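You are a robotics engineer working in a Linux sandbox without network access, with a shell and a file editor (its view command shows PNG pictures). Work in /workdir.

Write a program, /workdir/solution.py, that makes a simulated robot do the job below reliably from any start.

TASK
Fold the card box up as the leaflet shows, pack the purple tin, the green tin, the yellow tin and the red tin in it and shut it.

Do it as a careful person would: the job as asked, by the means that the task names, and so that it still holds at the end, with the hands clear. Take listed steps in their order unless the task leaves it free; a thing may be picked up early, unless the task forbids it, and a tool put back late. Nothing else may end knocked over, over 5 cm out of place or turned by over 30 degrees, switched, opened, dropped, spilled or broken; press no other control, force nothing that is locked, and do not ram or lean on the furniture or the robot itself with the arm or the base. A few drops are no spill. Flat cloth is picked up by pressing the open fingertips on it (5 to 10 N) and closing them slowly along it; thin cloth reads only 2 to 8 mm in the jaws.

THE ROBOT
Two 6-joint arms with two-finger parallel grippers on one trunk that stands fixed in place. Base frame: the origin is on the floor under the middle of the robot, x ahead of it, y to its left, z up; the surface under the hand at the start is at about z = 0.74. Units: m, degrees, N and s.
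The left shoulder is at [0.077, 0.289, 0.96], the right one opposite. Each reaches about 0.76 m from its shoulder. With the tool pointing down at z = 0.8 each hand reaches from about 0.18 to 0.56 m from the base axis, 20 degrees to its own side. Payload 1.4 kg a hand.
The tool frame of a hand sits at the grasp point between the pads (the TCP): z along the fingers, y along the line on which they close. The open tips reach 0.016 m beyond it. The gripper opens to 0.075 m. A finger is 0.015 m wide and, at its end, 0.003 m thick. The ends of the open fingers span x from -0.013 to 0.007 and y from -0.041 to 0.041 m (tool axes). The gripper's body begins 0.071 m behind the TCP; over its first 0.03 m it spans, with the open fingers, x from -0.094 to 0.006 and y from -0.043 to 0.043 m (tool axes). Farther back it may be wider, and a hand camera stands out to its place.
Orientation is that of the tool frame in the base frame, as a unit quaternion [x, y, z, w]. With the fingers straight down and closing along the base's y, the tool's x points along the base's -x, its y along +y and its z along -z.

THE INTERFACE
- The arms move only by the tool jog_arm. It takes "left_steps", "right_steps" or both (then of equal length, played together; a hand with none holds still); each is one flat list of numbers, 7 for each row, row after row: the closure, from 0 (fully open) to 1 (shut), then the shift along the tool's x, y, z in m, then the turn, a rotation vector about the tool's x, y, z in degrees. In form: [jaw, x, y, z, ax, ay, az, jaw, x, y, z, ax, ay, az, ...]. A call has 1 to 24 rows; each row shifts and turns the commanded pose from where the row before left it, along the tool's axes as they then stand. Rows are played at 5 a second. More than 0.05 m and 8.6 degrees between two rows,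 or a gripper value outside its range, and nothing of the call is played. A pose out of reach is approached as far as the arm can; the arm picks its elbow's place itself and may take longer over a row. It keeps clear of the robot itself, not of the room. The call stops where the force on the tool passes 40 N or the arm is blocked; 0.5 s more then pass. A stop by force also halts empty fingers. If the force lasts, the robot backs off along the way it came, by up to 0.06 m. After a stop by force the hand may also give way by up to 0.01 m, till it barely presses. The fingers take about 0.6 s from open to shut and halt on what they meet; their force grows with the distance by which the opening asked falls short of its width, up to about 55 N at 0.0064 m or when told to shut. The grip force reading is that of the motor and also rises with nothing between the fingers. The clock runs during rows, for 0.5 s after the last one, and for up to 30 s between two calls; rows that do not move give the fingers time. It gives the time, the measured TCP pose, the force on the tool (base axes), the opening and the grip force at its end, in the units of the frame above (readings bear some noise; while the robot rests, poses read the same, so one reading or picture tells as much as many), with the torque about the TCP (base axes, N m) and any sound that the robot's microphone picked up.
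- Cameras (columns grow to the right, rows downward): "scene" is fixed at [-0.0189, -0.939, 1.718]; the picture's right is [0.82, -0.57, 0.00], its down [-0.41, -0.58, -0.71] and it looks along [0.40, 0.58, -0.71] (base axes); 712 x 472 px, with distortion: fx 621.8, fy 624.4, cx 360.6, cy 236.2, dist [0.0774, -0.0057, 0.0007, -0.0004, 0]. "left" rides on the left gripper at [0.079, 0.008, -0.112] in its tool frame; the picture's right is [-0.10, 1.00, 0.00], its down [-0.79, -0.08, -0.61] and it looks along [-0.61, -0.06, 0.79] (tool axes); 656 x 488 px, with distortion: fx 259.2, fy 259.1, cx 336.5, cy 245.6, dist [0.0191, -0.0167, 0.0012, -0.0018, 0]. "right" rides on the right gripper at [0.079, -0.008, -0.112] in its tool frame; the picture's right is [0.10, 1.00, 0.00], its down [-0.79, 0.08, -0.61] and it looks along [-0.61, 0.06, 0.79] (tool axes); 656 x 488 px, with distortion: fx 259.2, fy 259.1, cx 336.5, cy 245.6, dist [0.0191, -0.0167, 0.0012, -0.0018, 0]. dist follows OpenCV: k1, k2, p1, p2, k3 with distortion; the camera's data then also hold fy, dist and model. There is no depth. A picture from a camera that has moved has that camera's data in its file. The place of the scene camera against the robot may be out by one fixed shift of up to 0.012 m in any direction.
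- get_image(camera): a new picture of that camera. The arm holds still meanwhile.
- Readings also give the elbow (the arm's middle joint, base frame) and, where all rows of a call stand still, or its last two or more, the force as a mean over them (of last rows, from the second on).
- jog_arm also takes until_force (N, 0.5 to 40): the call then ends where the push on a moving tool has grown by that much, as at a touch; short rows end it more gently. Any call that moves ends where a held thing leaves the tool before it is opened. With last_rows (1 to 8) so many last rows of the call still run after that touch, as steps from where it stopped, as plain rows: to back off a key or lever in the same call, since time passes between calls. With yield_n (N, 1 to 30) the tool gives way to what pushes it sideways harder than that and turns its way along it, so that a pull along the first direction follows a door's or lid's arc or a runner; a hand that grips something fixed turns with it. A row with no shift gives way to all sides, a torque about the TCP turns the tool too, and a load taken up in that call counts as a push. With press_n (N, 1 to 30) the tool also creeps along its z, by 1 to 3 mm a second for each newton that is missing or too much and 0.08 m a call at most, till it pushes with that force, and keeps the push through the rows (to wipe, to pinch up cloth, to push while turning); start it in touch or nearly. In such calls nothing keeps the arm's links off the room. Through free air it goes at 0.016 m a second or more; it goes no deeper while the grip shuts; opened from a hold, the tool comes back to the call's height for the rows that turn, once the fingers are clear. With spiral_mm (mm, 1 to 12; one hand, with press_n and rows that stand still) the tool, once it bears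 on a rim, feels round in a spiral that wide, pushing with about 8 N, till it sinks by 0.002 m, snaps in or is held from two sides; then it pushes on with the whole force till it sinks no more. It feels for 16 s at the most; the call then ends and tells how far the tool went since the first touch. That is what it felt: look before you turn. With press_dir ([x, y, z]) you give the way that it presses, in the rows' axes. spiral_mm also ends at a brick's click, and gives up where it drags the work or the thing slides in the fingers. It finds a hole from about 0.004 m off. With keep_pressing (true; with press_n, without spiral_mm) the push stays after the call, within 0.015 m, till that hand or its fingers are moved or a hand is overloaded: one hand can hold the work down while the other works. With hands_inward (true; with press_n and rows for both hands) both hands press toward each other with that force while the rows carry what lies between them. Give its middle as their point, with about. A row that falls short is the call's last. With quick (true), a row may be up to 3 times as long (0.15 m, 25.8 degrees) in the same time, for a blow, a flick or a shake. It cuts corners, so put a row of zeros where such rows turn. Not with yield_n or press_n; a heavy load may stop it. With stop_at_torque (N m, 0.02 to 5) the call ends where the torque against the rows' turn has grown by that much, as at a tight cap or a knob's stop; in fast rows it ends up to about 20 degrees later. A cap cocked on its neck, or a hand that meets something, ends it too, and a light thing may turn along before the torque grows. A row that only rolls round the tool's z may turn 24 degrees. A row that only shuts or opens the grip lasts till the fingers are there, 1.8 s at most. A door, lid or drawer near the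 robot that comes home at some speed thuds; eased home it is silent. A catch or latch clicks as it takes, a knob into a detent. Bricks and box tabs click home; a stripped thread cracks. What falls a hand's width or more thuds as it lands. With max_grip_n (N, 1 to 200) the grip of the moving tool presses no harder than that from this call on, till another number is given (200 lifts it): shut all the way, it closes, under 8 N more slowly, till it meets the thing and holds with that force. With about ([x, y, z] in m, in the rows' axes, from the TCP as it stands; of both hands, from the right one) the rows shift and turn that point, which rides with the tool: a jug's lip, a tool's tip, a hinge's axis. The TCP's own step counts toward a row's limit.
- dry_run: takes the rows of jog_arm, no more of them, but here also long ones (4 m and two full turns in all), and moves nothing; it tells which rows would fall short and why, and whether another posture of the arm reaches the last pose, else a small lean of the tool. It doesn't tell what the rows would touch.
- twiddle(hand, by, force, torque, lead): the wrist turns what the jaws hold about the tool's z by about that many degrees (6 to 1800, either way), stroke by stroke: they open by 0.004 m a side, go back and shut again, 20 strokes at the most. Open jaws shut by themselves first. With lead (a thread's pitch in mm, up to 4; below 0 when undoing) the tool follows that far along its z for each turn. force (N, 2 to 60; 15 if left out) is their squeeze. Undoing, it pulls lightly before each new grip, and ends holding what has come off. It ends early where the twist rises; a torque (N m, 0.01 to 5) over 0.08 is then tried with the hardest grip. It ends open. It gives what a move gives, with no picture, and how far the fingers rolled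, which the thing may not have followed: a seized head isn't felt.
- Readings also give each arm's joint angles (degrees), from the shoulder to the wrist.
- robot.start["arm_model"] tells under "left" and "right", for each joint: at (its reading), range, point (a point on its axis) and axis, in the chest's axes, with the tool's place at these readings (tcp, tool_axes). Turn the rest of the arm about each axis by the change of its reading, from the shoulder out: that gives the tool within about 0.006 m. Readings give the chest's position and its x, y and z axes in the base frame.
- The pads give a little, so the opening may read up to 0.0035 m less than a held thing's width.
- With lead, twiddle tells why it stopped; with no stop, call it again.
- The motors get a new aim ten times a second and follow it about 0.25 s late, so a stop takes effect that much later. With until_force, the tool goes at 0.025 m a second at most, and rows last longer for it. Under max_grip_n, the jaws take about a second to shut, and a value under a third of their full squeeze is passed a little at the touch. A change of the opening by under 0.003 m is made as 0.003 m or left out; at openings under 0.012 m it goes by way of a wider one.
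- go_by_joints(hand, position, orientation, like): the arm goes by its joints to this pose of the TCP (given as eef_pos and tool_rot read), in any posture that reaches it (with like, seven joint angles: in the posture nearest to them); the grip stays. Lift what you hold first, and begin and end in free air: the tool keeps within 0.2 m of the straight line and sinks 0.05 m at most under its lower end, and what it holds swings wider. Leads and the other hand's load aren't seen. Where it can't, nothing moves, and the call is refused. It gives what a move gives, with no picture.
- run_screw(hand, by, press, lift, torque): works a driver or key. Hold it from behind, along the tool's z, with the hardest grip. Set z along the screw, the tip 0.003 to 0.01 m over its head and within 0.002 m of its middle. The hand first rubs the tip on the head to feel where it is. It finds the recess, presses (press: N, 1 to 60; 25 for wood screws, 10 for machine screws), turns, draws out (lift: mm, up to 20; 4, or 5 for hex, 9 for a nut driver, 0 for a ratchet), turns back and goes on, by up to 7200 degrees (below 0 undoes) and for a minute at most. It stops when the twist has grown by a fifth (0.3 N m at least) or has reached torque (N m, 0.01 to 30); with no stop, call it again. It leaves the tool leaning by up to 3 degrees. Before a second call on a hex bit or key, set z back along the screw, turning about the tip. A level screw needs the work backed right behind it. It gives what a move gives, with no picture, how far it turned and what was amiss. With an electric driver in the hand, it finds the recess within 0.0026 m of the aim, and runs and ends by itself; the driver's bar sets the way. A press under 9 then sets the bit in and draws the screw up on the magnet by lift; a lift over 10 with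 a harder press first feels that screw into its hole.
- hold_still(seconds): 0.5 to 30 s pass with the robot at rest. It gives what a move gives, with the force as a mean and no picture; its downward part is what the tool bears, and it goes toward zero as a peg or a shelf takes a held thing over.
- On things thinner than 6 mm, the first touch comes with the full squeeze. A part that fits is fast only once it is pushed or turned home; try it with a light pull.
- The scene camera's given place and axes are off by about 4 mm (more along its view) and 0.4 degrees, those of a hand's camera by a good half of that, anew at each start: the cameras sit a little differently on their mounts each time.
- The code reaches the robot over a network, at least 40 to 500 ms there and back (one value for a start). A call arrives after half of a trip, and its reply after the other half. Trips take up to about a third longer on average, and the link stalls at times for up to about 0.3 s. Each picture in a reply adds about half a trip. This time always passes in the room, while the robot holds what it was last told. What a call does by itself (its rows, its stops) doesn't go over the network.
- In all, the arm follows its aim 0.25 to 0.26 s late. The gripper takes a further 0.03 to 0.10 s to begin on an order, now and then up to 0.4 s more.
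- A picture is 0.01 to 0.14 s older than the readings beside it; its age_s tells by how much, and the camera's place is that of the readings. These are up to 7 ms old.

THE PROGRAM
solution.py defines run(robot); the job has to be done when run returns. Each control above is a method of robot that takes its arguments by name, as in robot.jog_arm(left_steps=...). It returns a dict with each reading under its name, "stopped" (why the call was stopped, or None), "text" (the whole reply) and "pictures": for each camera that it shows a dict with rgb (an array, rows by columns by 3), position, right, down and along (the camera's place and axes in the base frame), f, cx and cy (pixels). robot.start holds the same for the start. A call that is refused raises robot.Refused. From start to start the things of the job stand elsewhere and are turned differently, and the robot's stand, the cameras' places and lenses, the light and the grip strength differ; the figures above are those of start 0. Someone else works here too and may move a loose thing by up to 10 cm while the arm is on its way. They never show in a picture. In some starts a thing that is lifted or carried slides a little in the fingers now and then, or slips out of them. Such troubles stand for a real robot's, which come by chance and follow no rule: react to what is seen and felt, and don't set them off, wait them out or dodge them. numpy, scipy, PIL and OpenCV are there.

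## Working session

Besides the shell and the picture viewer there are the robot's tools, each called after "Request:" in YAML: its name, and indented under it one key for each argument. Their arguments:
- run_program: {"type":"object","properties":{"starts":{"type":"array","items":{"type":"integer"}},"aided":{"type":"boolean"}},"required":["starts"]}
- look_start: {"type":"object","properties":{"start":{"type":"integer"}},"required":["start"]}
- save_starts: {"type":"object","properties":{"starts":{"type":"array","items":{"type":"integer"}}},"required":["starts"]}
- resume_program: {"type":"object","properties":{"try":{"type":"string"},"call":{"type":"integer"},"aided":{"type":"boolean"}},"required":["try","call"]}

Start 0 reads:
time: 0.0
left_eef_pos: [0.3164, 0.1064, 0.9773]
left_tool_rot: [0.004, 1.0, -0.005, 0.002]
left_wrist_force: [-0.5, 0.8, 0.0]
left_moment: [0.0, -0.01, -0.01]
left_grip_width: 0.075
left_gripper_force: 0.1
left_joint angles: [32.6, 18.4, 0.0, 83.7, 77.4, 89.6, 32.1]
left_elbow: [0.147, 0.244, 1.2108]
right_eef_pos: [0.3544, -0.1745, 0.9518]
right_tool_rot: [-0.005, 1.0, 0.005, 0.003]
right_wrist_force: [-0.2, -0.2, -0.4]
right_moment: [-0.01, -0.02, 0.03]
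right_grip_width: 0.075
right_gripper_force: 0.0
right_joint angles: [20.2, 19.4, 0.0, 88.1, 72.0, 89.5, 19.6]
right_elbow: [0.161, -0.2629, 1.2091]
chest position: [0.0001, 0.0001, 0.9599]
chest axes: [[1.0, -0.0004, 0.0], [0.0004, 1.0, 0.0], [0.0, 0.0, 1.0]]
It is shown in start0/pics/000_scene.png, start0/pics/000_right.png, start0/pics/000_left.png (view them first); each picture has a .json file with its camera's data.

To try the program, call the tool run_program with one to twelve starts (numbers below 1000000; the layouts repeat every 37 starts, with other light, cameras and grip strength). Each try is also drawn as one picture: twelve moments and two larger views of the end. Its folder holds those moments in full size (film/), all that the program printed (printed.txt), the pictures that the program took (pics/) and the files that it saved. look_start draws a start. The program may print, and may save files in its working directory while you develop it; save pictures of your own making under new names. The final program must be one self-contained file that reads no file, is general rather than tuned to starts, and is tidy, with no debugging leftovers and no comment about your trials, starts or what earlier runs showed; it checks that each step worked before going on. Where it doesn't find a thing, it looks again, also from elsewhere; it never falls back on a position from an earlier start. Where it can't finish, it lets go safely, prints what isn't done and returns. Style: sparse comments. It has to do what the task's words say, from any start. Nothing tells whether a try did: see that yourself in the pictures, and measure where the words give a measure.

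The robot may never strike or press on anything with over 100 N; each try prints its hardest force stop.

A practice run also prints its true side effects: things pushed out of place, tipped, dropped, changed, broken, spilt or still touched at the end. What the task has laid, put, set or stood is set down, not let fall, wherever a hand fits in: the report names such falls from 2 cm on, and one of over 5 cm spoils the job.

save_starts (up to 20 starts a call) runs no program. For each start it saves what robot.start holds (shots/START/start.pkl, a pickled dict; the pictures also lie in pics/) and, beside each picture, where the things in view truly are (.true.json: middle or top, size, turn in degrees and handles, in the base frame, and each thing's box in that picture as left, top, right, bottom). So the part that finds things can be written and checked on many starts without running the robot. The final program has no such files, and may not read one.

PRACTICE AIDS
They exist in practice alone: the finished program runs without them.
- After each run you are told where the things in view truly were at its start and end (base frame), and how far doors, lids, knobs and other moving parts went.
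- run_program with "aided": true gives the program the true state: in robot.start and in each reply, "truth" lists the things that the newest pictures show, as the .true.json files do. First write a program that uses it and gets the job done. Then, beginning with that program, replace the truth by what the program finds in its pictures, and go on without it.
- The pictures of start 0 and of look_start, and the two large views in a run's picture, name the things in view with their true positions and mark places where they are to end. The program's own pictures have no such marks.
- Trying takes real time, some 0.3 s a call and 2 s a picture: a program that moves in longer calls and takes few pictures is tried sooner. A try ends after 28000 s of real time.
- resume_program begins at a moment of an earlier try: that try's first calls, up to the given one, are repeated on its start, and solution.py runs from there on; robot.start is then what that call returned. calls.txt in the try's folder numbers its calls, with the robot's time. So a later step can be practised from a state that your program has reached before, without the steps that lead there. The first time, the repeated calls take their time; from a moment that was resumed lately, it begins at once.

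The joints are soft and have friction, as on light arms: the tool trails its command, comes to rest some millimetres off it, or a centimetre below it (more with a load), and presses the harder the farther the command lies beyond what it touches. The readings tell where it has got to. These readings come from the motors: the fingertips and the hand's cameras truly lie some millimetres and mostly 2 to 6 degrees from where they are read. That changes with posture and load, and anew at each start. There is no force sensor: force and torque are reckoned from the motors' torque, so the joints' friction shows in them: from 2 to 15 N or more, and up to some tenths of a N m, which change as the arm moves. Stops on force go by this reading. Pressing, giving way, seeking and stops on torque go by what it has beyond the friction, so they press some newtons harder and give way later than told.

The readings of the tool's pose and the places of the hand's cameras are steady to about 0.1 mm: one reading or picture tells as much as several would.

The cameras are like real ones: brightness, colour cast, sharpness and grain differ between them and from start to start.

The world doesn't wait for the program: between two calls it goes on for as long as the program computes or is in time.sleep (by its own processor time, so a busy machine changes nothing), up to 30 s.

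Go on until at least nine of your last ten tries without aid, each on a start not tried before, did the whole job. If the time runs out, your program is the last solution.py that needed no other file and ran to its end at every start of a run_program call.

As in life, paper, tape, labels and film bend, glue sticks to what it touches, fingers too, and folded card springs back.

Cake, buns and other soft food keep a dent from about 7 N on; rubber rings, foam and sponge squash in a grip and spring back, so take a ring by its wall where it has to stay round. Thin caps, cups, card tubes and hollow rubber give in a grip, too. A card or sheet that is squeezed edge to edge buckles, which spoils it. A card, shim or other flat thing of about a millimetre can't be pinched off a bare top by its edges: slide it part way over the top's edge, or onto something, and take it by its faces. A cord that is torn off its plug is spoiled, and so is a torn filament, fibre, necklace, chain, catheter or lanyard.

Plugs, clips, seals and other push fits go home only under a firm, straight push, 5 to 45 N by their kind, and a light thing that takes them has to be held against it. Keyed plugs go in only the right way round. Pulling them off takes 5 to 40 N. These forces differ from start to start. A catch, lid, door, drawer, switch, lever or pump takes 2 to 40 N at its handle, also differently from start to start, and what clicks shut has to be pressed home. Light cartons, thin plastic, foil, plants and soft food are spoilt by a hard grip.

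```bash
cd /workdir; ls -laR . | head -50; cat start0/pics/*.json; nproc; free -g; python3 -c "import numpy, scipy, cv2, PIL; print(numpy.__version__, scipy.__version__, cv2.__version__, PIL.__version__)"; pip list 2>/dev/null
```

```text
.:
total 16
drwxr-xr-x  4 agent agent 4096 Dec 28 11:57 .
drwxr-xr-x 22 root  root  4096 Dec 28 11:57 ..
drwxr-xr-x  2 agent agent 4096 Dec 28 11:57 pics
drwxr-xr-x  3 agent agent 4096 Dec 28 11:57 start0

./pics:
total 8
drwxr-xr-x 2 agent agent 4096 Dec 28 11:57 .
drwxr-xr-x 4 agent agent 4096 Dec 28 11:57 ..

./start0:
total 12
drwxr-xr-x 3 agent agent 4096 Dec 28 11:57 .
drwxr-xr-x 4 agent agent 4096 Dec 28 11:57 ..
drwxr-xr-x 2 agent agent 4096 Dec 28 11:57 pics

./start0/pics:
total 1416
drwxr-xr-x 2 agent agent   4096 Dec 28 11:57 .
drwxr-xr-x 3 agent agent   4096 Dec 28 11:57 ..
-rw-r--r-- 1 agent agent    277 Jan  1  1970 000_left.json
-rw-r--r-- 1 agent agent 467830 Jan  1  1970 000_left.png
-rw-r--r-- 1 agent agent    277 Jan  1  1970 000_right.json
-rw-r--r-- 1 agent agent 464708 Jan  1  1970 000_right.png
-rw-r--r-- 1 agent agent    276 Jan  1  1970 000_scene.json
-rw-r--r-- 1 agent agent 490639 Jan  1  1970 000_scene.png
{"position": [0.2371, 0.1165, 1.0895], "right": [0.1057, 0.9943, -0.011], "down": [0.7849, -0.0765, 0.6148], "along": [0.6105, -0.0737, -0.7886], "f": 259.2, "cx": 336.5, "cy": 245.6, "fy": 259.1, "dist": [0.0191, -0.0167, 0.0012, -0.0018, 0], "model": "radial", "age_s": 0.04}{"position": [0.2752, -0.1846, 1.0635], "right": [-0.1086, 0.994, 0.0098], "down": [0.7833, 0.0795, 0.6166], "along": [0.6121, 0.0747, -0.7873], "f": 259.2, "cx": 336.5, "cy": 245.6, "fy": 259.1, "dist": [0.0191, -0.0167, 0.0012, -0.0018, 0], "model": "radial", "age_s": 0.034}{"position": [-0.0189, -0.939, 1.718], "right": [0.8189, -0.574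, 0.0], "down": [-0.4069, -0.5805, -0.7053], "along": [0.4048, 0.5775, -0.7089], "f": 621.8, "cx": 360.6, "cy": 236.2, "fy": 624.4, "dist": [0.0774, -0.0057, 0.0007, -0.0004, 0], "model": "radial", "age_s": 0.093}2
               total        used        free      shared  buff/cache   available
Mem:               3           0           3           0           0           3
Swap:              0           0           0
2.3.5 1.16.1 4.12.0 12.3.0
```

View /workdir/start0/pics/000_scene.png

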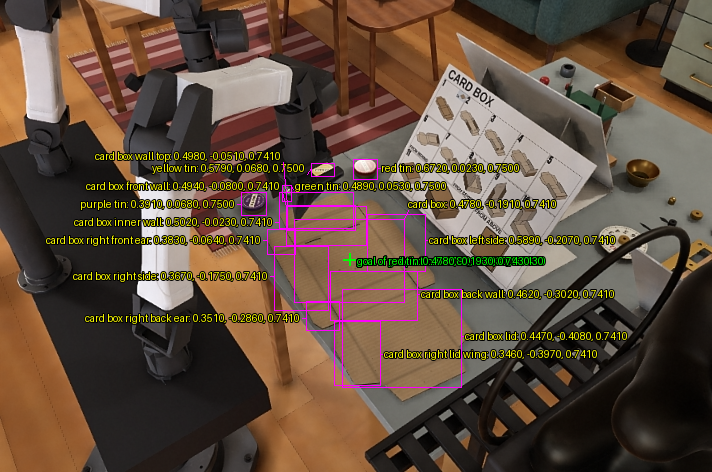

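View /workdir/start0/pics/000_right.png

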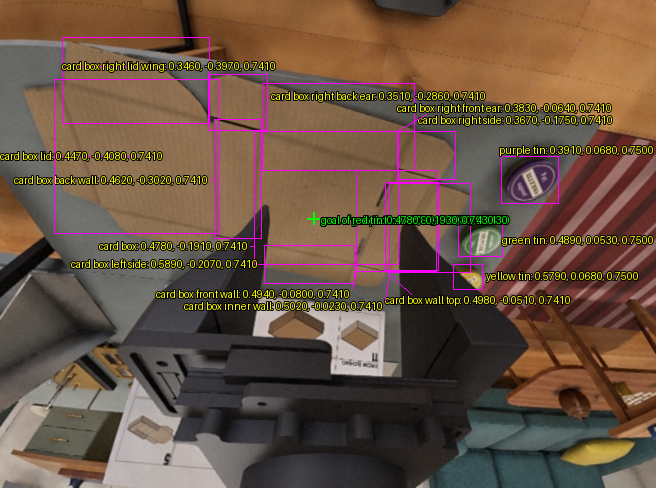

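View /workdir/start0/pics/000_left.png

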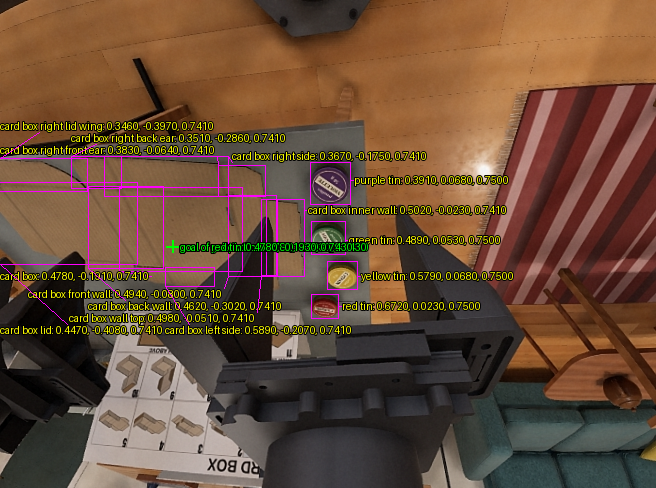

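Request:
save_starts:
  starts: [0,1,2,3,4,5,6,7,8,9,10,11,12,13,14,15,16,17,18,19]

```text
shots/0: start.pkl, pics/000_scene.true.json, pics/000_right.true.json, pics/000_left.true.json
shots/1: start.pkl, pics/000_scene.true.json, pics/000_right.true.json, pics/000_left.true.json
shots/2: start.pkl, pics/000_scene.true.json, pics/000_right.true.json, pics/000_left.true.json
shots/3: start.pkl, pics/000_scene.true.json, pics/000_right.true.json, pics/000_left.true.json
shots/4: start.pkl, pics/000_scene.true.json, pics/000_right.true.json, pics/000_left.true.json
shots/5: start.pkl, pics/000_scene.true.json, pics/000_right.true.json, pics/000_left.true.json
shots/6: start.pkl, pics/000_scene.true.json, pics/000_right.true.json, pics/000_left.true.json
shots/7: start.pkl, pics/000_scene.true.json, pics/000_right.true.json, pics/000_left.true.json
shots/8: start.pkl, pics/000_scene.true.json, pics/000_right.true.json, pics/000_left.true.json
shots/9: start.pkl, pics/000_scene.true.json, pics/000_right.true.json, pics/000_left.true.json
shots/10: start.pkl, pics/000_scene.true.json, pics/000_right.true.json, pics/000_left.true.json
shots/11: start.pkl, pics/000_scene.true.json, pics/000_right.true.json, pics/000_left.true.json
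shots/12: start.pkl, pics/000_scene.true.json, pics/000_right.true.json, pics/000_left.true.json
shots/13: start.pkl, pics/000_scene.true.json, pics/000_right.true.json, pics/000_left.true.json
shots/14: start.pkl, pics/000_scene.true.json, pics/000_right.true.json, pics/000_left.true.json
shots/15: start.pkl, pics/000_scene.true.json, pics/000_right.true.json, pics/000_left.true.json
shots/16: start.pkl, pics/000_scene.true.json, pics/000_right.true.json, pics/000_left.true.json
shots/17: start.pkl, pics/000_scene.true.json, pics/000_right.true.json, pics/000_left.true.json
shots/18: start.pkl, pics/000_scene.true.json, pics/000_right.true.json, pics/000_left.true.json
shots/19: start.pkl, pics/000_scene.true.json, pics/000_right.true.json, pics/000_left.true.json
```

```bash
cd /workdir; ls -R shots/0; cat shots/0/pics/000_scene.true.json; echo; python3 -c "
import pickle
d=pickle.load(open('shots/0/start.pkl','rb'))
for k,v in d.items():
    if k=='pictures':
        for c,p in v.items():
            print(c,{a:(b.shape if hasattr(b,'shape') else b) for a,b in p.items()})
    else: print(k,repr(v))
"
```

```text
shots/0:
pics
start.pkl

shots/0/pics:
000_left.json
000_left.png
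000_left.true.json
000_right.json
000_right.png
000_right.true.json
000_scene.json
000_scene.png
000_scene.true.json
{"time_s": 0.0, "things": [{"name": "card box", "centre": [0.478, -0.191, 0.741], "size": [0.173, 0.173, 0.003], "yaw": 172.0, "tilt": 0, "foot_top_z": [0.74, 0.743], "box": [294, 219, 404, 302]}, {"name": "purple tin", "centre": [0.391, 0.068, 0.75], "size": [0.055, 0.055, 0.02], "yaw": -131.0, "tilt": 0, "foot_top_z": [0.74, 0.76], "box": [241, 192, 266, 215]}, {"name": "card box inside", "top": [0.478, -0.193, 0.743], "size": [0.146, 0.136], "yaw": 172.0}, {"name": "green tin", "centre": [0.489, 0.053, 0.75], "size": [0.055, 0.055, 0.02], "yaw": 19.0, "tilt": 0, "foot_top_z": [0.74, 0.76], "box": [282, 185, 291, 201]}, {"name": "yellow tin", "centre": [0.579, 0.068, 0.75], "size": [0.055, 0.055, 0.02], "yaw": -36.0, "tilt": 0, "foot_top_z": [0.74, 0.76], "box": [311, 163, 334, 176]}, {"name": "red tin", "centre": [0.672, 0.023, 0.75], "size": [0.055, 0.055, 0.02], "yaw": -106.0, "tilt": 0, "foot_top_z": [0.74, 0.76], "box": [353, 159, 377, 179]}, {"name": "card box right side", "centre": [0.367, -0.175, 0.741], "moves": "turns", "axis": [0.14, 0.99, 0.0], "pivot": [0.392, -0.179, 0.741], "now": 0.0, "shut_open": [90.0, 0.0], "box": [274, 246, 328, 310]}, {"name": "card box right front ear", "centre": [0.383, -0.064, 0.741], "handles": [[0.39, -0.042, 0.741]], "moves": "turns", "axis": [0.99, -0.14, 0.0], "pivot": [0.378, -0.093, 0.741], "now": -0.0, "shut_open": [90.0, 0.0], "box": [267, 229, 295, 254]}, {"name": "card box right back ear", "centre": [0.351, -0.286, 0.741], "handles": [[0.352, -0.308, 0.741]], "moves": "turns", "axis": [-0.99, 0.14, 0.0], "pivot": [0.355, -0.258, 0.741], "now": 0.0, "shut_open": [90.0, 0.0], "box": [306, 301, 339, 330]},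 {"name": "card box front wall", "centre": [0.494, -0.08, 0.741], "moves": "turns", "axis": [0.99, -0.14, 0.0], "pivot": [0.49, -0.105, 0.741], "now": -0.0, "shut_open": [90.0, 0.0], "box": [286, 206, 366, 245]}, {"name": "card box back wall", "centre": [0.462, -0.302, 0.741], "moves": "turns", "axis": [-0.99, 0.14, 0.0], "pivot": [0.466, -0.277, 0.741], "now": -0.0, "shut_open": [90.0, 0.0], "box": [330, 271, 417, 320]}, {"name": "card box wall top", "centre": [0.498, -0.051, 0.741], "moves": "turns", "axis": [0.99, -0.14, 0.0], "pivot": [0.497, -0.055, 0.741], "now": -0.0, "shut_open": [90.0, 0.0], "box": [287, 205, 355, 230]}, {"name": "card box inner wall", "centre": [0.502, -0.023, 0.741], "handles": [[0.504, -0.006, 0.741]], "moves": "turns", "axis": [0.99, -0.14, 0.0], "pivot": [0.498, -0.048, 0.741], "now": -0.0, "shut_open": [90.0, 0.0], "box": [279, 192, 353, 228]}, {"name": "card box right lid wing", "centre": [0.346, -0.397, 0.741], "handles": [[0.329, -0.407, 0.741]], "moves": "turns", "axis": [0.14, 0.99, 0.0], "pivot": [0.366, -0.397, 0.741], "now": 0.0, "shut_open": [90.0, 0.0], "box": [334, 321, 380, 385]}, {"name": "card box left side", "centre": [0.589, -0.207, 0.741], "moves": "turns", "axis": [-0.14, -0.99, 0.0], "pivot": [0.564, -0.203, 0.741], "now": 0.0, "shut_open": [90.0, 0.0], "box": [367, 214, 425, 271]}, {"name": "card box lid", "centre": [0.447, -0.408, 0.741], "moves": "turns", "axis": [-0.99, 0.14, 0.0], "pivot": [0.459, -0.327, 0.741], "now": 0.0, "shut_open": [90.0, 0.0], "box": [342, 289, 461, 387]}]}
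stopped None
text 'time: 0.0\nleft_eef_pos: [0.3164, 0.1064, 0.9773]\nleft_tool_rot: [0.004, 1.0, -0.005, 0.002]\nleft_wrist_force: [-0.5, 0.8, 0.0]\nleft_moment: [0.0, -0.01, -0.01]\nleft_grip_width: 0.075\nleft_gripper_force: 0.1\nleft_joint angles: [32.6, 18.4, 0.0, 83.7, 77.4, 89.6, 32.1]\nleft_elbow: [0.147, 0.244, 1.2108]\nright_eef_pos: [0.3544, -0.1745, 0.9518]\nright_tool_rot: [-0.005, 1.0, 0.005, 0.003]\nright_wrist_force: [-0.2, -0.2, -0.4]\nright_moment: [-0.01, -0.02, 0.03]\nright_grip_width: 0.075\nright_gripper_force: 0.0\nright_joint angles: [20.2, 19.4, 0.0, 88.1, 72.0, 89.5, 19.6]\nright_elbow: [0.161, -0.2629, 1.2091]\nchest position: [0.0001, 0.0001, 0.9599]\nchest axes: [[1.0, -0.0004, 0.0], [0.0004, 1.0, 0.0], [0.0, 0.0, 1.0]]'
time 0.0
left_eef_pos [0.3164, 0.1064, 0.9773]
left_tool_rot [0.004, 1.0, -0.005, 0.002]
left_wrist_force [-0.5, 0.8, 0.0]
left_moment [0.0, -0.01, -0.01]
left_grip_width 0.075
left_gripper_force 0.1
left_joint angles [32.6, 18.4, 0.0, 83.7, 77.4, 89.6, 32.1]
left_elbow [0.147, 0.244, 1.2108]
right_eef_pos [0.3544, -0.1745, 0.9518]
right_tool_rot [-0.005, 1.0, 0.005, 0.003]
right_wrist_force [-0.2, -0.2, -0.4]
right_moment [-0.01, -0.02, 0.03]
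right_grip_width 0.075
right_gripper_force 0.0
right_joint angles [20.2, 19.4, 0.0, 88.1, 72.0, 89.5, 19.6]
right_elbow [0.161, -0.2629, 1.2091]
chest position [0.0001, 0.0001, 0.9599]
chest axes [[1.0, -0.0004, 0.0], [0.0004, 1.0, 0.0], [0.0, 0.0, 1.0]]
scene {'position': (3,), 'right': (3,), 'down': (3,), 'along': (3,), 'f': 621.8, 'cx': 360.6, 'cy': 236.2, 'fy': 624.4, 'dist': (5,), 'model': 'radial', 'age_s': 0.093, 'rgb': (472, 712, 3)}
right {'position': (3,), 'right': (3,), 'down': (3,), 'along': (3,), 'f': 259.2, 'cx': 336.5, 'cy': 245.6, 'fy': 259.1, 'dist': (5,), 'model': 'radial', 'age_s': 0.034, 'rgb': (488, 656, 3)}
left {'position': (3,), 'right': (3,), 'down': (3,), 'along': (3,), 'f': 259.2, 'cx': 336.5, 'cy': 245.6, 'fy': 259.1, 'dist': (5,), 'model': 'radial', 'age_s': 0.04, 'rgb': (488, 656, 3)}
arm_model {'left': {'at': [32.6, 18.39, 0.0, 83.73, 77.41, 89.55, 32.1], 'range': [[-148.0, 173.0], [-88.0, 118.0], [0.0, 0.0], [2.0, 175.0], [-88.0, 88.0], [2.0, 178.0], [-118.0, 118.0]], 'point': [[0.06, 0.3, -0.0409], [0.0768, 0.2892, 0.0], [0.0768, 0.2892, 0.0], [0.147, 0.2443, 0.2505], [0.3594, 0.1085, 0.2577], [0.3932, 0.0869, 0.184], [0.36, 0.1078, 0.1484]], 'axis': [[0.0, 0.0, -1.0], [0.5388, 0.8424, 0.0], [0.0, 0.0, 0.0], [0.5388, 0.8424, 0.0], [0.5388, 0.8424, 0.0], [0.8424, -0.5388, 0.0082], [-0.0027, 0.011, 0.9999]], 'slides': [False, False, False, False, False, False, False], 'tcp': [0.3164, 0.1067, 0.0173], 'tool_axes': [[-1.0, 0.0088, -0.0028], [0.0088, 0.9999, -0.0109], [0.0027, -0.011, -0.9999]]}, 'right': {'at': [20.22, 19.4, 0.0, 88.15, 71.99, 89.52, 19.61], 'range': [[-148.0, 173.0], [-88.0, 118.0], [0.0, 0.0], [2.0, 175.0], [-88.0, 88.0], [2.0, 178.0], [-118.0, 118.0]], 'point': [[0.06, -0.3, -0.0409], [0.0788, -0.2931, 0.0], [0.0788, -0.2931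, 0.0], [0.161, -0.2628, 0.249], [0.3972, -0.1758, 0.2324], [0.4349, -0.162, 0.1587], [0.398, -0.1752, 0.1231]], 'axis': [[0.0, 0.0, 1.0], [-0.3455, 0.9384, 0.0], [0.0, 0.0, 0.0], [-0.3455, 0.9384, 0.0], [-0.3455, 0.9384, 0.0], [-0.9384, -0.3455, -0.0081], [0.0047, 0.0106, -0.9999]], 'slides': [False, False, False, False, False, False, False], 'tcp': [0.3546, -0.1743, -0.0081], 'tool_axes': [[-0.9999, -0.0106, -0.0048], [-0.0106, 0.9999, 0.0106], [0.0047, 0.0106, -0.9999]]}}
```

Request:
save_starts:
  starts: [20,21,22,23,24,25,26,27,28,29,30,31,32,33,34,35,36]

```text
shots/20: start.pkl, pics/000_scene.true.json, pics/000_right.true.json, pics/000_left.true.json
shots/21: start.pkl, pics/000_scene.true.json, pics/000_right.true.json, pics/000_left.true.json
shots/22: start.pkl, pics/000_scene.true.json, pics/000_right.true.json, pics/000_left.true.json
shots/23: start.pkl, pics/000_scene.true.json, pics/000_right.true.json, pics/000_left.true.json
shots/24: start.pkl, pics/000_scene.true.json, pics/000_right.true.json, pics/000_left.true.json
shots/25: start.pkl, pics/000_scene.true.json, pics/000_right.true.json, pics/000_left.true.json
shots/26: start.pkl, pics/000_scene.true.json, pics/000_right.true.json, pics/000_left.true.json
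shots/27: start.pkl, pics/000_scene.true.json, pics/000_right.true.json, pics/000_left.true.json
shots/28: start.pkl, pics/000_scene.true.json, pics/000_right.true.json, pics/000_left.true.json
shots/29: start.pkl, pics/000_scene.true.json, pics/000_right.true.json, pics/000_left.true.json
shots/30: start.pkl, pics/000_scene.true.json, pics/000_right.true.json, pics/000_left.true.json
shots/31: start.pkl, pics/000_scene.true.json, pics/000_right.true.json, pics/000_left.true.json
shots/32: start.pkl, pics/000_scene.true.json, pics/000_right.true.json, pics/000_left.true.json
shots/33: start.pkl, pics/000_scene.true.json, pics/000_right.true.json, pics/000_left.true.json
shots/34: start.pkl, pics/000_scene.true.json, pics/000_right.true.json, pics/000_left.true.json
shots/35: start.pkl, pics/000_scene.true.json, pics/000_right.true.json, pics/000_left.true.json
shots/36: start.pkl, pics/000_scene.true.json, pics/000_right.true.json, pics/000_left.true.json
```

```bash
cd /workdir; mkdir -p tmp tools; cat > tools/montage.py <<'E'
import sys, cv2, numpy as np
def montage(files, cols, out, scale=1.0, crop=None):
    ims=[]
    for f in files:
        im=cv2.imread(f) if isinstance(f,str) else f
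        if crop: im=im[crop[1]:crop[3],crop[0]:crop[2]]
        im=cv2.resize(im,None,fx=scale,fy=scale,interpolation=cv2.INTER_AREA if scale<1 else cv2.INTER_CUBIC)
        if isinstance(f,str):
            cv2.putText(im,f[-26:],(3,12),0,0.4,(0,255,255),1)
        ims.append(im)
    h=max(i.shape[0] for i in ims); w=max(i.shape[1] for i in ims)
    rows=(len(ims)+cols-1)//cols
    M=np.zeros((rows*h,cols*w,3),np.uint8)
    for k,i in enumerate(ims):
        M[k//cols*h:k//cols*h+i.shape[0],k%cols*w:k%cols*w+i.shape[1]]=i
    cv2.imwrite(out,M)
if __name__=='__main__':
    montage(sys.argv[4:],int(sys.argv[2]),sys.argv[1],float(sys.argv[3]))
E
python3 tools/montage.py tmp/m.png 3 0.9 $(for i in 0 1 2 3 4 5 6 7 8; do echo shots/$i/pics/000_scene.png; done)
python3 - <<'E'
import json
for s in range(37):
    T={}
    for c in ('scene','left','right'):
        for t in json.load(open(f'/workdir/shots/{s}/pics/000_{c}.true.json'))['things']: T[t['name']]=t
    b=T['card box']; 
    print(s,b['centre'],b['size'],b['yaw'],T['card box inside']['size'],[(n[0],t['centre'][:2],t['size'][0::2]) for n,t in T.items() if 'tin' in n], len(T))
E
```

```text
0 [0.478, -0.191, 0.741] [0.173, 0.173, 0.003] 172.0 [0.146, 0.136] [('p', [0.391, 0.068], [0.055, 0.02]), ('g', [0.489, 0.053], [0.055, 0.02]), ('y', [0.579, 0.068], [0.055, 0.02]), ('r', [0.672, 0.023], [0.055, 0.02])] 16
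1 [0.372, -0.068, 0.741] [0.173, 0.173, 0.003] 170.0 [0.146, 0.136] [('p', [0.247, 0.244], [0.055, 0.02]), ('g', [0.344, 0.269], [0.055, 0.02]), ('y', [0.422, 0.243], [0.055, 0.02]), ('r', [0.509, 0.229], [0.055, 0.02])] 16
2 [0.325, -0.047, 0.741] [0.173, 0.173, 0.003] -169.0 [0.146, 0.136] [('p', [0.221, 0.21], [0.055, 0.02]), ('g', [0.314, 0.243], [0.055, 0.02]), ('y', [0.408, 0.252], [0.055, 0.02]), ('r', [0.489, 0.261], [0.055, 0.02])] 16
3 [0.369, -0.141, 0.741] [0.173, 0.173, 0.003] -176.0 [0.146, 0.136] [('p', [0.235, 0.179], [0.055, 0.02]), ('g', [0.335, 0.126], [0.055, 0.02]), ('y', [0.421, 0.127], [0.055, 0.02]), ('r', [0.504, 0.153], [0.055, 0.02])] 16
4 [0.363, 0.025, 0.741] [0.173, 0.173, 0.003] 177.0 [0.146, 0.136] [('p', [0.281, 0.276], [0.055, 0.02]), ('g', [0.483, 0.276], [0.055, 0.02]), ('y', [0.37, 0.259], [0.055, 0.02]), ('r', [0.57, 0.284], [0.055, 0.02])] 16
5 [0.301, -0.16, 0.741] [0.173, 0.173, 0.003] 175.0 [0.146, 0.136] [('p', [0.219, 0.16], [0.055, 0.02]), ('g', [0.327, 0.156], [0.055, 0.02]), ('y', [0.424, 0.155], [0.055, 0.02]), ('r', [0.523, 0.073], [0.055, 0.02])] 16
6 [0.404, -0.185, 0.741] [0.173, 0.173, 0.003] 161.0 [0.146, 0.136] [('p', [0.273, 0.006], [0.055, 0.02]), ('g', [0.395, 0.06], [0.055, 0.02]), ('y', [0.48, 0.027], [0.055, 0.02]), ('r', [0.566, -0.009], [0.055, 0.02])] 16
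7 [0.437, 0.001, 0.741] [0.173, 0.173, 0.003] 179.0 [0.146, 0.136] [('p', [0.329, 0.221], [0.055, 0.02]), ('g', [0.429, 0.241], [0.055, 0.02]), ('y', [0.523, 0.248], [0.055, 0.02]), ('r', [0.615, 0.261], [0.055, 0.02])] 16
8 [0.342, -0.068, 0.741] [0.173, 0.173, 0.003] 157.0 [0.146, 0.136] [('p', [0.214, 0.196], [0.055, 0.02]), ('g', [0.308, 0.2], [0.055, 0.02]), ('y', [0.426, 0.208], [0.055, 0.02]), ('r', [0.499, 0.209], [0.055, 0.02])] 16
9 [0.436, -0.162, 0.741] [0.173, 0.173, 0.003] 180.0 [0.146, 0.136] [('p', [0.285, 0.112], [0.055, 0.02]), ('g', [0.383, 0.158], [0.055, 0.02]), ('y', [0.465, 0.12], [0.055, 0.02]), ('r', [0.558, 0.161], [0.055, 0.02])] 16
10 [0.465, -0.159, 0.741] [0.173, 0.173, 0.003] -162.0 [0.146, 0.136] [('p', [0.393, 0.165], [0.055, 0.02]), ('g', [0.474, 0.139], [0.055, 0.02]), ('y', [0.574, 0.151], [0.055, 0.02]), ('r', [0.674, 0.135], [0.055, 0.02])] 16
11 [0.396, -0.121, 0.741] [0.173, 0.173, 0.003] -169.0 [0.146, 0.136] [('p', [0.284, 0.178], [0.055, 0.02]), ('g', [0.363, 0.2], [0.055, 0.02]), ('y', [0.461, 0.212], [0.055, 0.02]), ('r', [0.564, 0.185], [0.055, 0.02])] 16
12 [0.255, -0.097, 0.741] [0.173, 0.173, 0.003] 172.0 [0.146, 0.136] [('p', [0.21, 0.165], [0.055, 0.02]), ('g', [0.291, 0.19], [0.055, 0.02]), ('y', [0.379, 0.204], [0.055, 0.02]), ('r', [0.467, 0.204], [0.055, 0.02])] 16
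13 [0.387, -0.195, 0.741] [0.173, 0.173, 0.003] 173.0 [0.146, 0.136] [('p', [0.31, 0.069], [0.055, 0.02]), ('g', [0.437, 0.096], [0.055, 0.02]), ('y', [0.546, 0.03], [0.055, 0.02]), ('r', [0.566, 0.129], [0.055, 0.02])] 16
14 [0.42, -0.063, 0.741] [0.173, 0.173, 0.003] 176.0 [0.146, 0.136] [('p', [0.335, 0.222], [0.055, 0.02]), ('g', [0.441, 0.176], [0.055, 0.02]), ('y', [0.526, 0.184], [0.055, 0.02]), ('r', [0.612, 0.214], [0.055, 0.02])] 16
15 [0.5, -0.054, 0.741] [0.173, 0.173, 0.003] 179.0 [0.146, 0.136] [('p', [0.346, 0.116], [0.055, 0.02]), ('g', [0.472, 0.21], [0.055, 0.02]), ('y', [0.314, 0.211], [0.055, 0.02]), ('r', [0.602, 0.204], [0.055, 0.02])] 16
16 [0.389, -0.022, 0.741] [0.173, 0.173, 0.003] 168.0 [0.146, 0.136] [('p', [0.276, 0.256], [0.055, 0.02]), ('g', [0.383, 0.234], [0.055, 0.02]), ('y', [0.47, 0.227], [0.055, 0.02]), ('r', [0.569, 0.267], [0.055, 0.02])] 16
17 [0.355, -0.048, 0.741] [0.173, 0.173, 0.003] 159.0 [0.146, 0.136] [('p', [0.254, 0.282], [0.055, 0.02]), ('g', [0.359, 0.261], [0.055, 0.02]), ('y', [0.271, 0.175], [0.055, 0.02]), ('r', [0.525, 0.246], [0.055, 0.02])] 16
18 [0.31, -0.141, 0.741] [0.173, 0.173, 0.003] 150.0 [0.146, 0.136] [('p', [0.287, 0.154], [0.055, 0.02]), ('g', [0.393, 0.128], [0.055, 0.02]), ('y', [0.488, 0.058], [0.055, 0.02]), ('r', [0.518, 0.169], [0.055, 0.02])] 16
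19 [0.428, -0.162, 0.741] [0.173, 0.173, 0.003] 169.0 [0.146, 0.136] [('p', [0.35, 0.146], [0.055, 0.02]), ('g', [0.436, 0.158], [0.055, 0.02]), ('y', [0.525, 0.144], [0.055, 0.02]), ('r', [0.622, 0.143], [0.055, 0.02])] 16
20 [0.366, -0.117, 0.741] [0.173, 0.173, 0.003] -176.0 [0.146, 0.136] [('p', [0.248, 0.085], [0.055, 0.02]), ('g', [0.429, 0.174], [0.055, 0.02]), ('y', [0.339, 0.136], [0.055, 0.02]), ('r', [0.51, 0.133], [0.055, 0.02])] 16
21 [0.358, -0.096, 0.741] [0.173, 0.173, 0.003] 159.0 [0.146, 0.136] [('p', [0.281, 0.138], [0.055, 0.02]), ('g', [0.401, 0.207], [0.055, 0.02]), ('y', [0.488, 0.161], [0.055, 0.02]), ('r', [0.573, 0.131], [0.055, 0.02])] 16
22 [0.45, -0.247, 0.741] [0.173, 0.173, 0.003] 170.0 [0.146, 0.136] [('p', [0.335, 0.06], [0.055, 0.02]), ('g', [0.519, 0.039], [0.055, 0.02]), ('y', [0.315, -0.028], [0.055, 0.02]), ('r', [0.621, 0.006], [0.055, 0.02])] 16
23 [0.419, -0.16, 0.741] [0.173, 0.173, 0.003] -179.0 [0.146, 0.136] [('p', [0.34, 0.108], [0.055, 0.02]), ('g', [0.509, 0.158], [0.055, 0.02]), ('y', [0.512, 0.071], [0.055, 0.02]), ('r', [0.617, 0.104], [0.055, 0.02])] 16
24 [0.415, -0.23, 0.741] [0.173, 0.173, 0.003] 155.0 [0.146, 0.136] [('p', [0.31, -0.009], [0.055, 0.02]), ('g', [0.425, 0.028], [0.055, 0.02]), ('y', [0.531, 0.039], [0.055, 0.02]), ('r', [0.624, 0.027], [0.055, 0.02])] 16
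25 [0.421, -0.101, 0.741] [0.173, 0.173, 0.003] 177.0 [0.146, 0.136] [('p', [0.257, 0.149], [0.055, 0.02]), ('g', [0.373, 0.134], [0.055, 0.02]), ('y', [0.483, 0.139], [0.055, 0.02]), ('r', [0.573, 0.177], [0.055, 0.02])] 16
26 [0.433, -0.105, 0.741] [0.173, 0.173, 0.003] 170.0 [0.146, 0.136] [('p', [0.311, 0.18], [0.055, 0.02]), ('g', [0.442, 0.198], [0.055, 0.02]), ('y', [0.535, 0.175], [0.055, 0.02]), ('r', [0.613, 0.182], [0.055, 0.02])] 16
27 [0.42, -0.23, 0.741] [0.173, 0.173, 0.003] 171.0 [0.146, 0.136] [('p', [0.286, 0.066], [0.055, 0.02]), ('g', [0.373, 0.033], [0.055, 0.02]), ('y', [0.472, 0.028], [0.055, 0.02]), ('r', [0.573, 0.084], [0.055, 0.02])] 16
28 [0.336, -0.103, 0.741] [0.173, 0.173, 0.003] 178.0 [0.146, 0.136] [('p', [0.269, 0.135], [0.055, 0.02]), ('g', [0.383, 0.21], [0.055, 0.02]), ('y', [0.475, 0.176], [0.055, 0.02]), ('r', [0.57, 0.206], [0.055, 0.02])] 16
29 [0.426, -0.138, 0.741] [0.173, 0.173, 0.003] 178.0 [0.146, 0.136] [('p', [0.249, 0.051], [0.055, 0.02]), ('g', [0.336, 0.109], [0.055, 0.02]), ('y', [0.442, 0.094], [0.055, 0.02]), ('r', [0.538, 0.129], [0.055, 0.02])] 16
30 [0.422, -0.243, 0.741] [0.173, 0.173, 0.003] -169.0 [0.146, 0.136] [('p', [0.284, 0.011], [0.055, 0.02]), ('g', [0.38, 0.048], [0.055, 0.02]), ('y', [0.457, 0.021], [0.055, 0.02]), ('r', [0.567, 0.069], [0.055, 0.02])] 16
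31 [0.394, -0.138, 0.741] [0.173, 0.173, 0.003] 168.0 [0.146, 0.136] [('p', [0.28, 0.181], [0.055, 0.02]), ('g', [0.373, 0.153], [0.055, 0.02]), ('y', [0.284, 0.063], [0.055, 0.02]), ('r', [0.506, 0.162], [0.055, 0.02])] 16
32 [0.412, -0.102, 0.741] [0.173, 0.173, 0.003] 179.0 [0.146, 0.136] [('p', [0.299, 0.181], [0.055, 0.02]), ('g', [0.271, 0.082], [0.055, 0.02]), ('y', [0.406, 0.135], [0.055, 0.02]), ('r', [0.501, 0.145], [0.055, 0.02])] 16
33 [0.469, -0.107, 0.741] [0.173, 0.173, 0.003] -170.0 [0.146, 0.136] [('p', [0.393, 0.17], [0.055, 0.02]), ('g', [0.482, 0.193], [0.055, 0.02]), ('y', [0.58, 0.18], [0.055, 0.02]), ('r', [0.669, 0.201], [0.055, 0.02])] 16
34 [0.316, -0.121, 0.741] [0.173, 0.173, 0.003] -176.0 [0.146, 0.136] [('p', [0.234, 0.126], [0.055, 0.02]), ('g', [0.335, 0.167], [0.055, 0.02]), ('y', [0.423, 0.161], [0.055, 0.02]), ('r', [0.518, 0.11], [0.055, 0.02])] 16
35 [0.425, -0.126, 0.741] [0.173, 0.173, 0.003] -180.0 [0.146, 0.136] [('p', [0.322, 0.088], [0.055, 0.02]), ('g', [0.41, 0.122], [0.055, 0.02]), ('y', [0.512, 0.143], [0.055, 0.02]), ('r', [0.624, 0.074], [0.055, 0.02])] 16
36 [0.275, -0.042, 0.741] [0.173, 0.173, 0.003] 179.0 [0.146, 0.136] [('p', [0.231, 0.234], [0.055, 0.02]), ('g', [0.331, 0.233], [0.055, 0.02]), ('y', [0.427, 0.224], [0.055, 0.02]), ('r', [0.525, 0.303], [0.055, 0.02])] 16
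```

View /workdir/tmp/m.png

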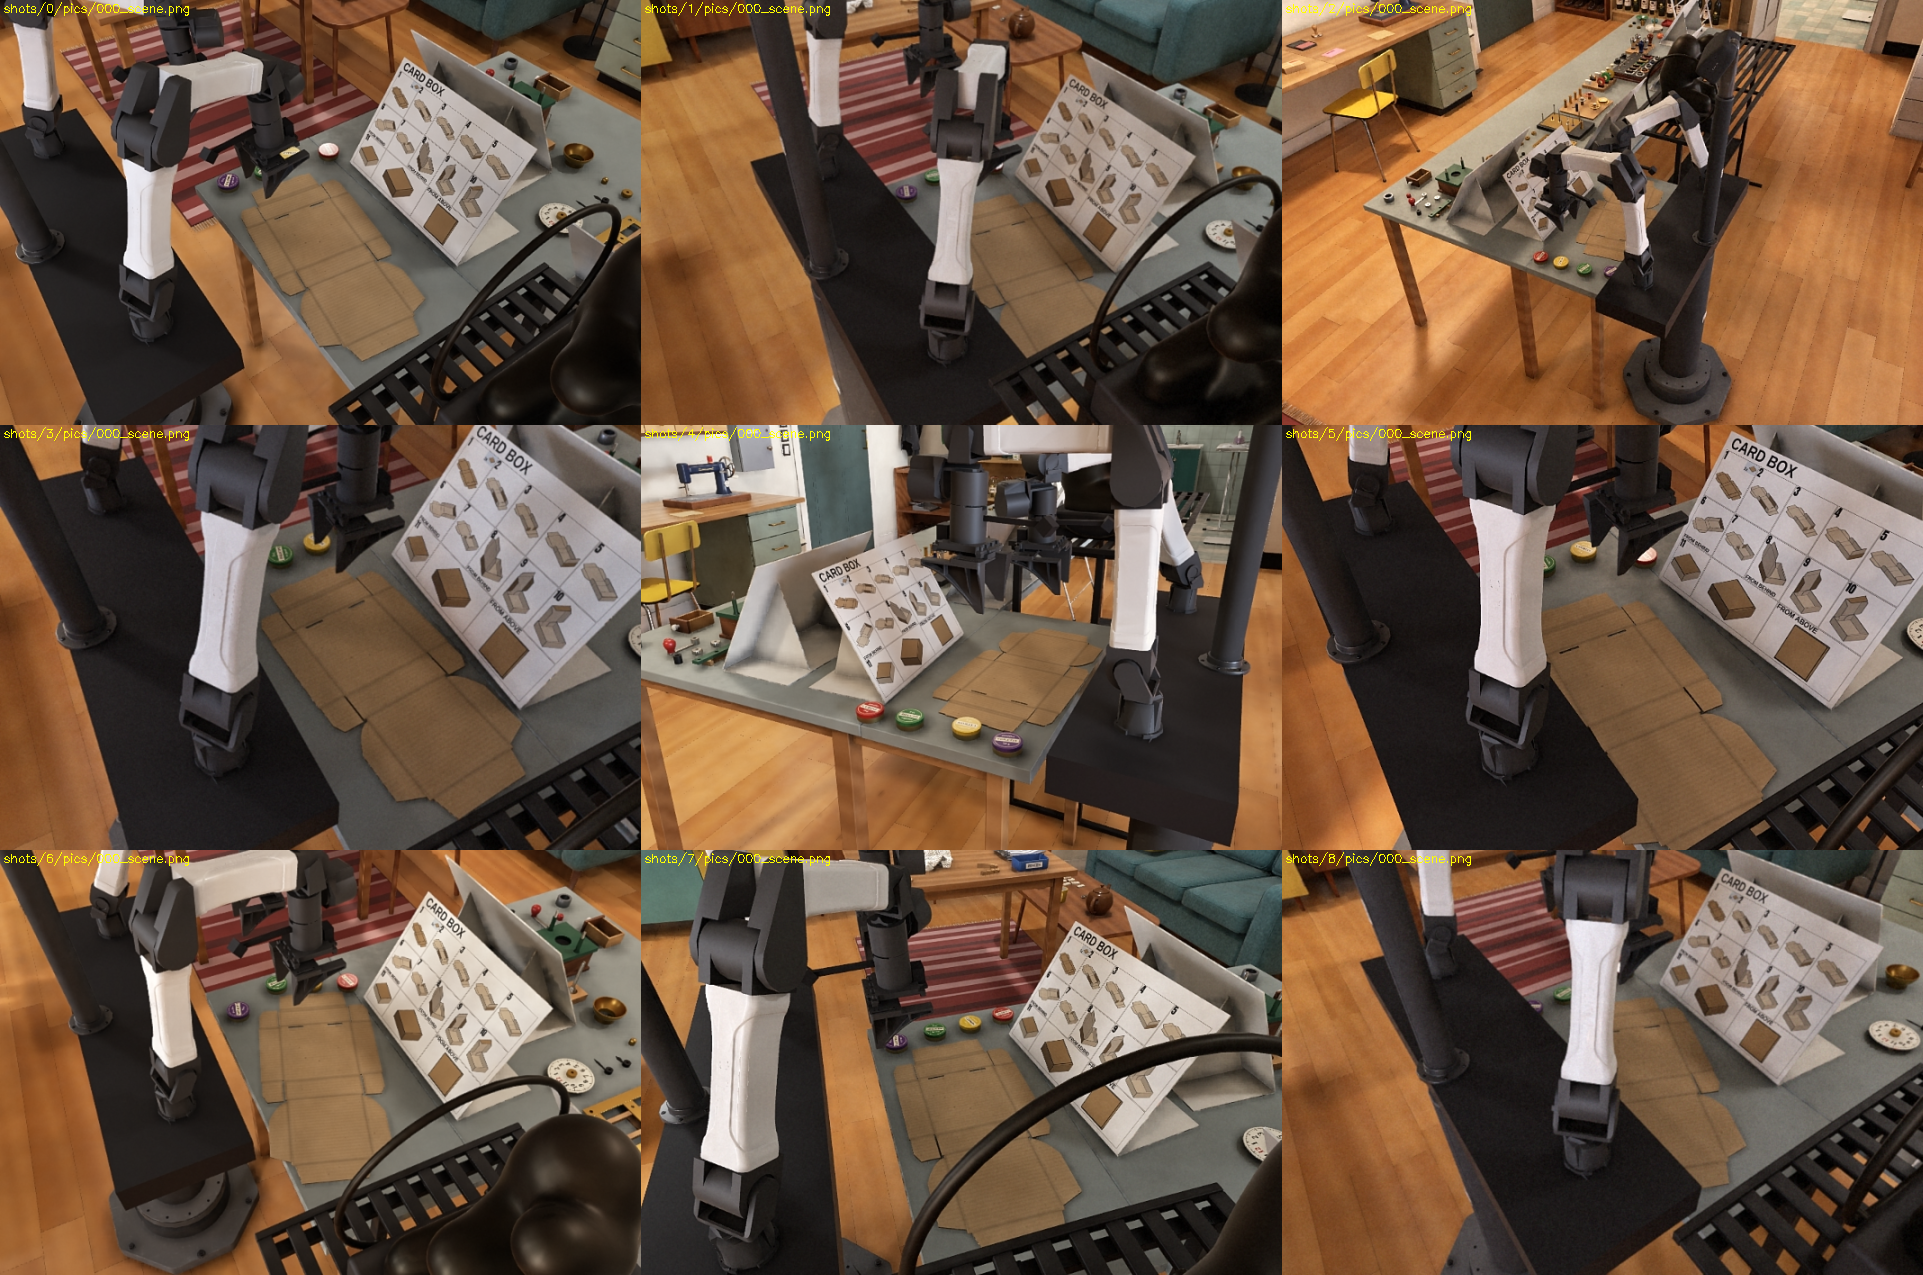

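```bash
cd /workdir; python3 tools/montage.py tmp/m.png 3 0.95 $(for i in 1 2 3 4 5 7 12 18 36; do echo shots/$i/pics/000_right.png; done); python3 - <<'E'
import cv2
im=cv2.imread('/workdir/shots/5/pics/000_scene.png')
cv2.imwrite('/workdir/tmp/a.png',cv2.resize(im[0:330,400:712],None,fx=4,fy=4,interpolation=cv2.INTER_CUBIC))
E
```

```text
(no output)
```

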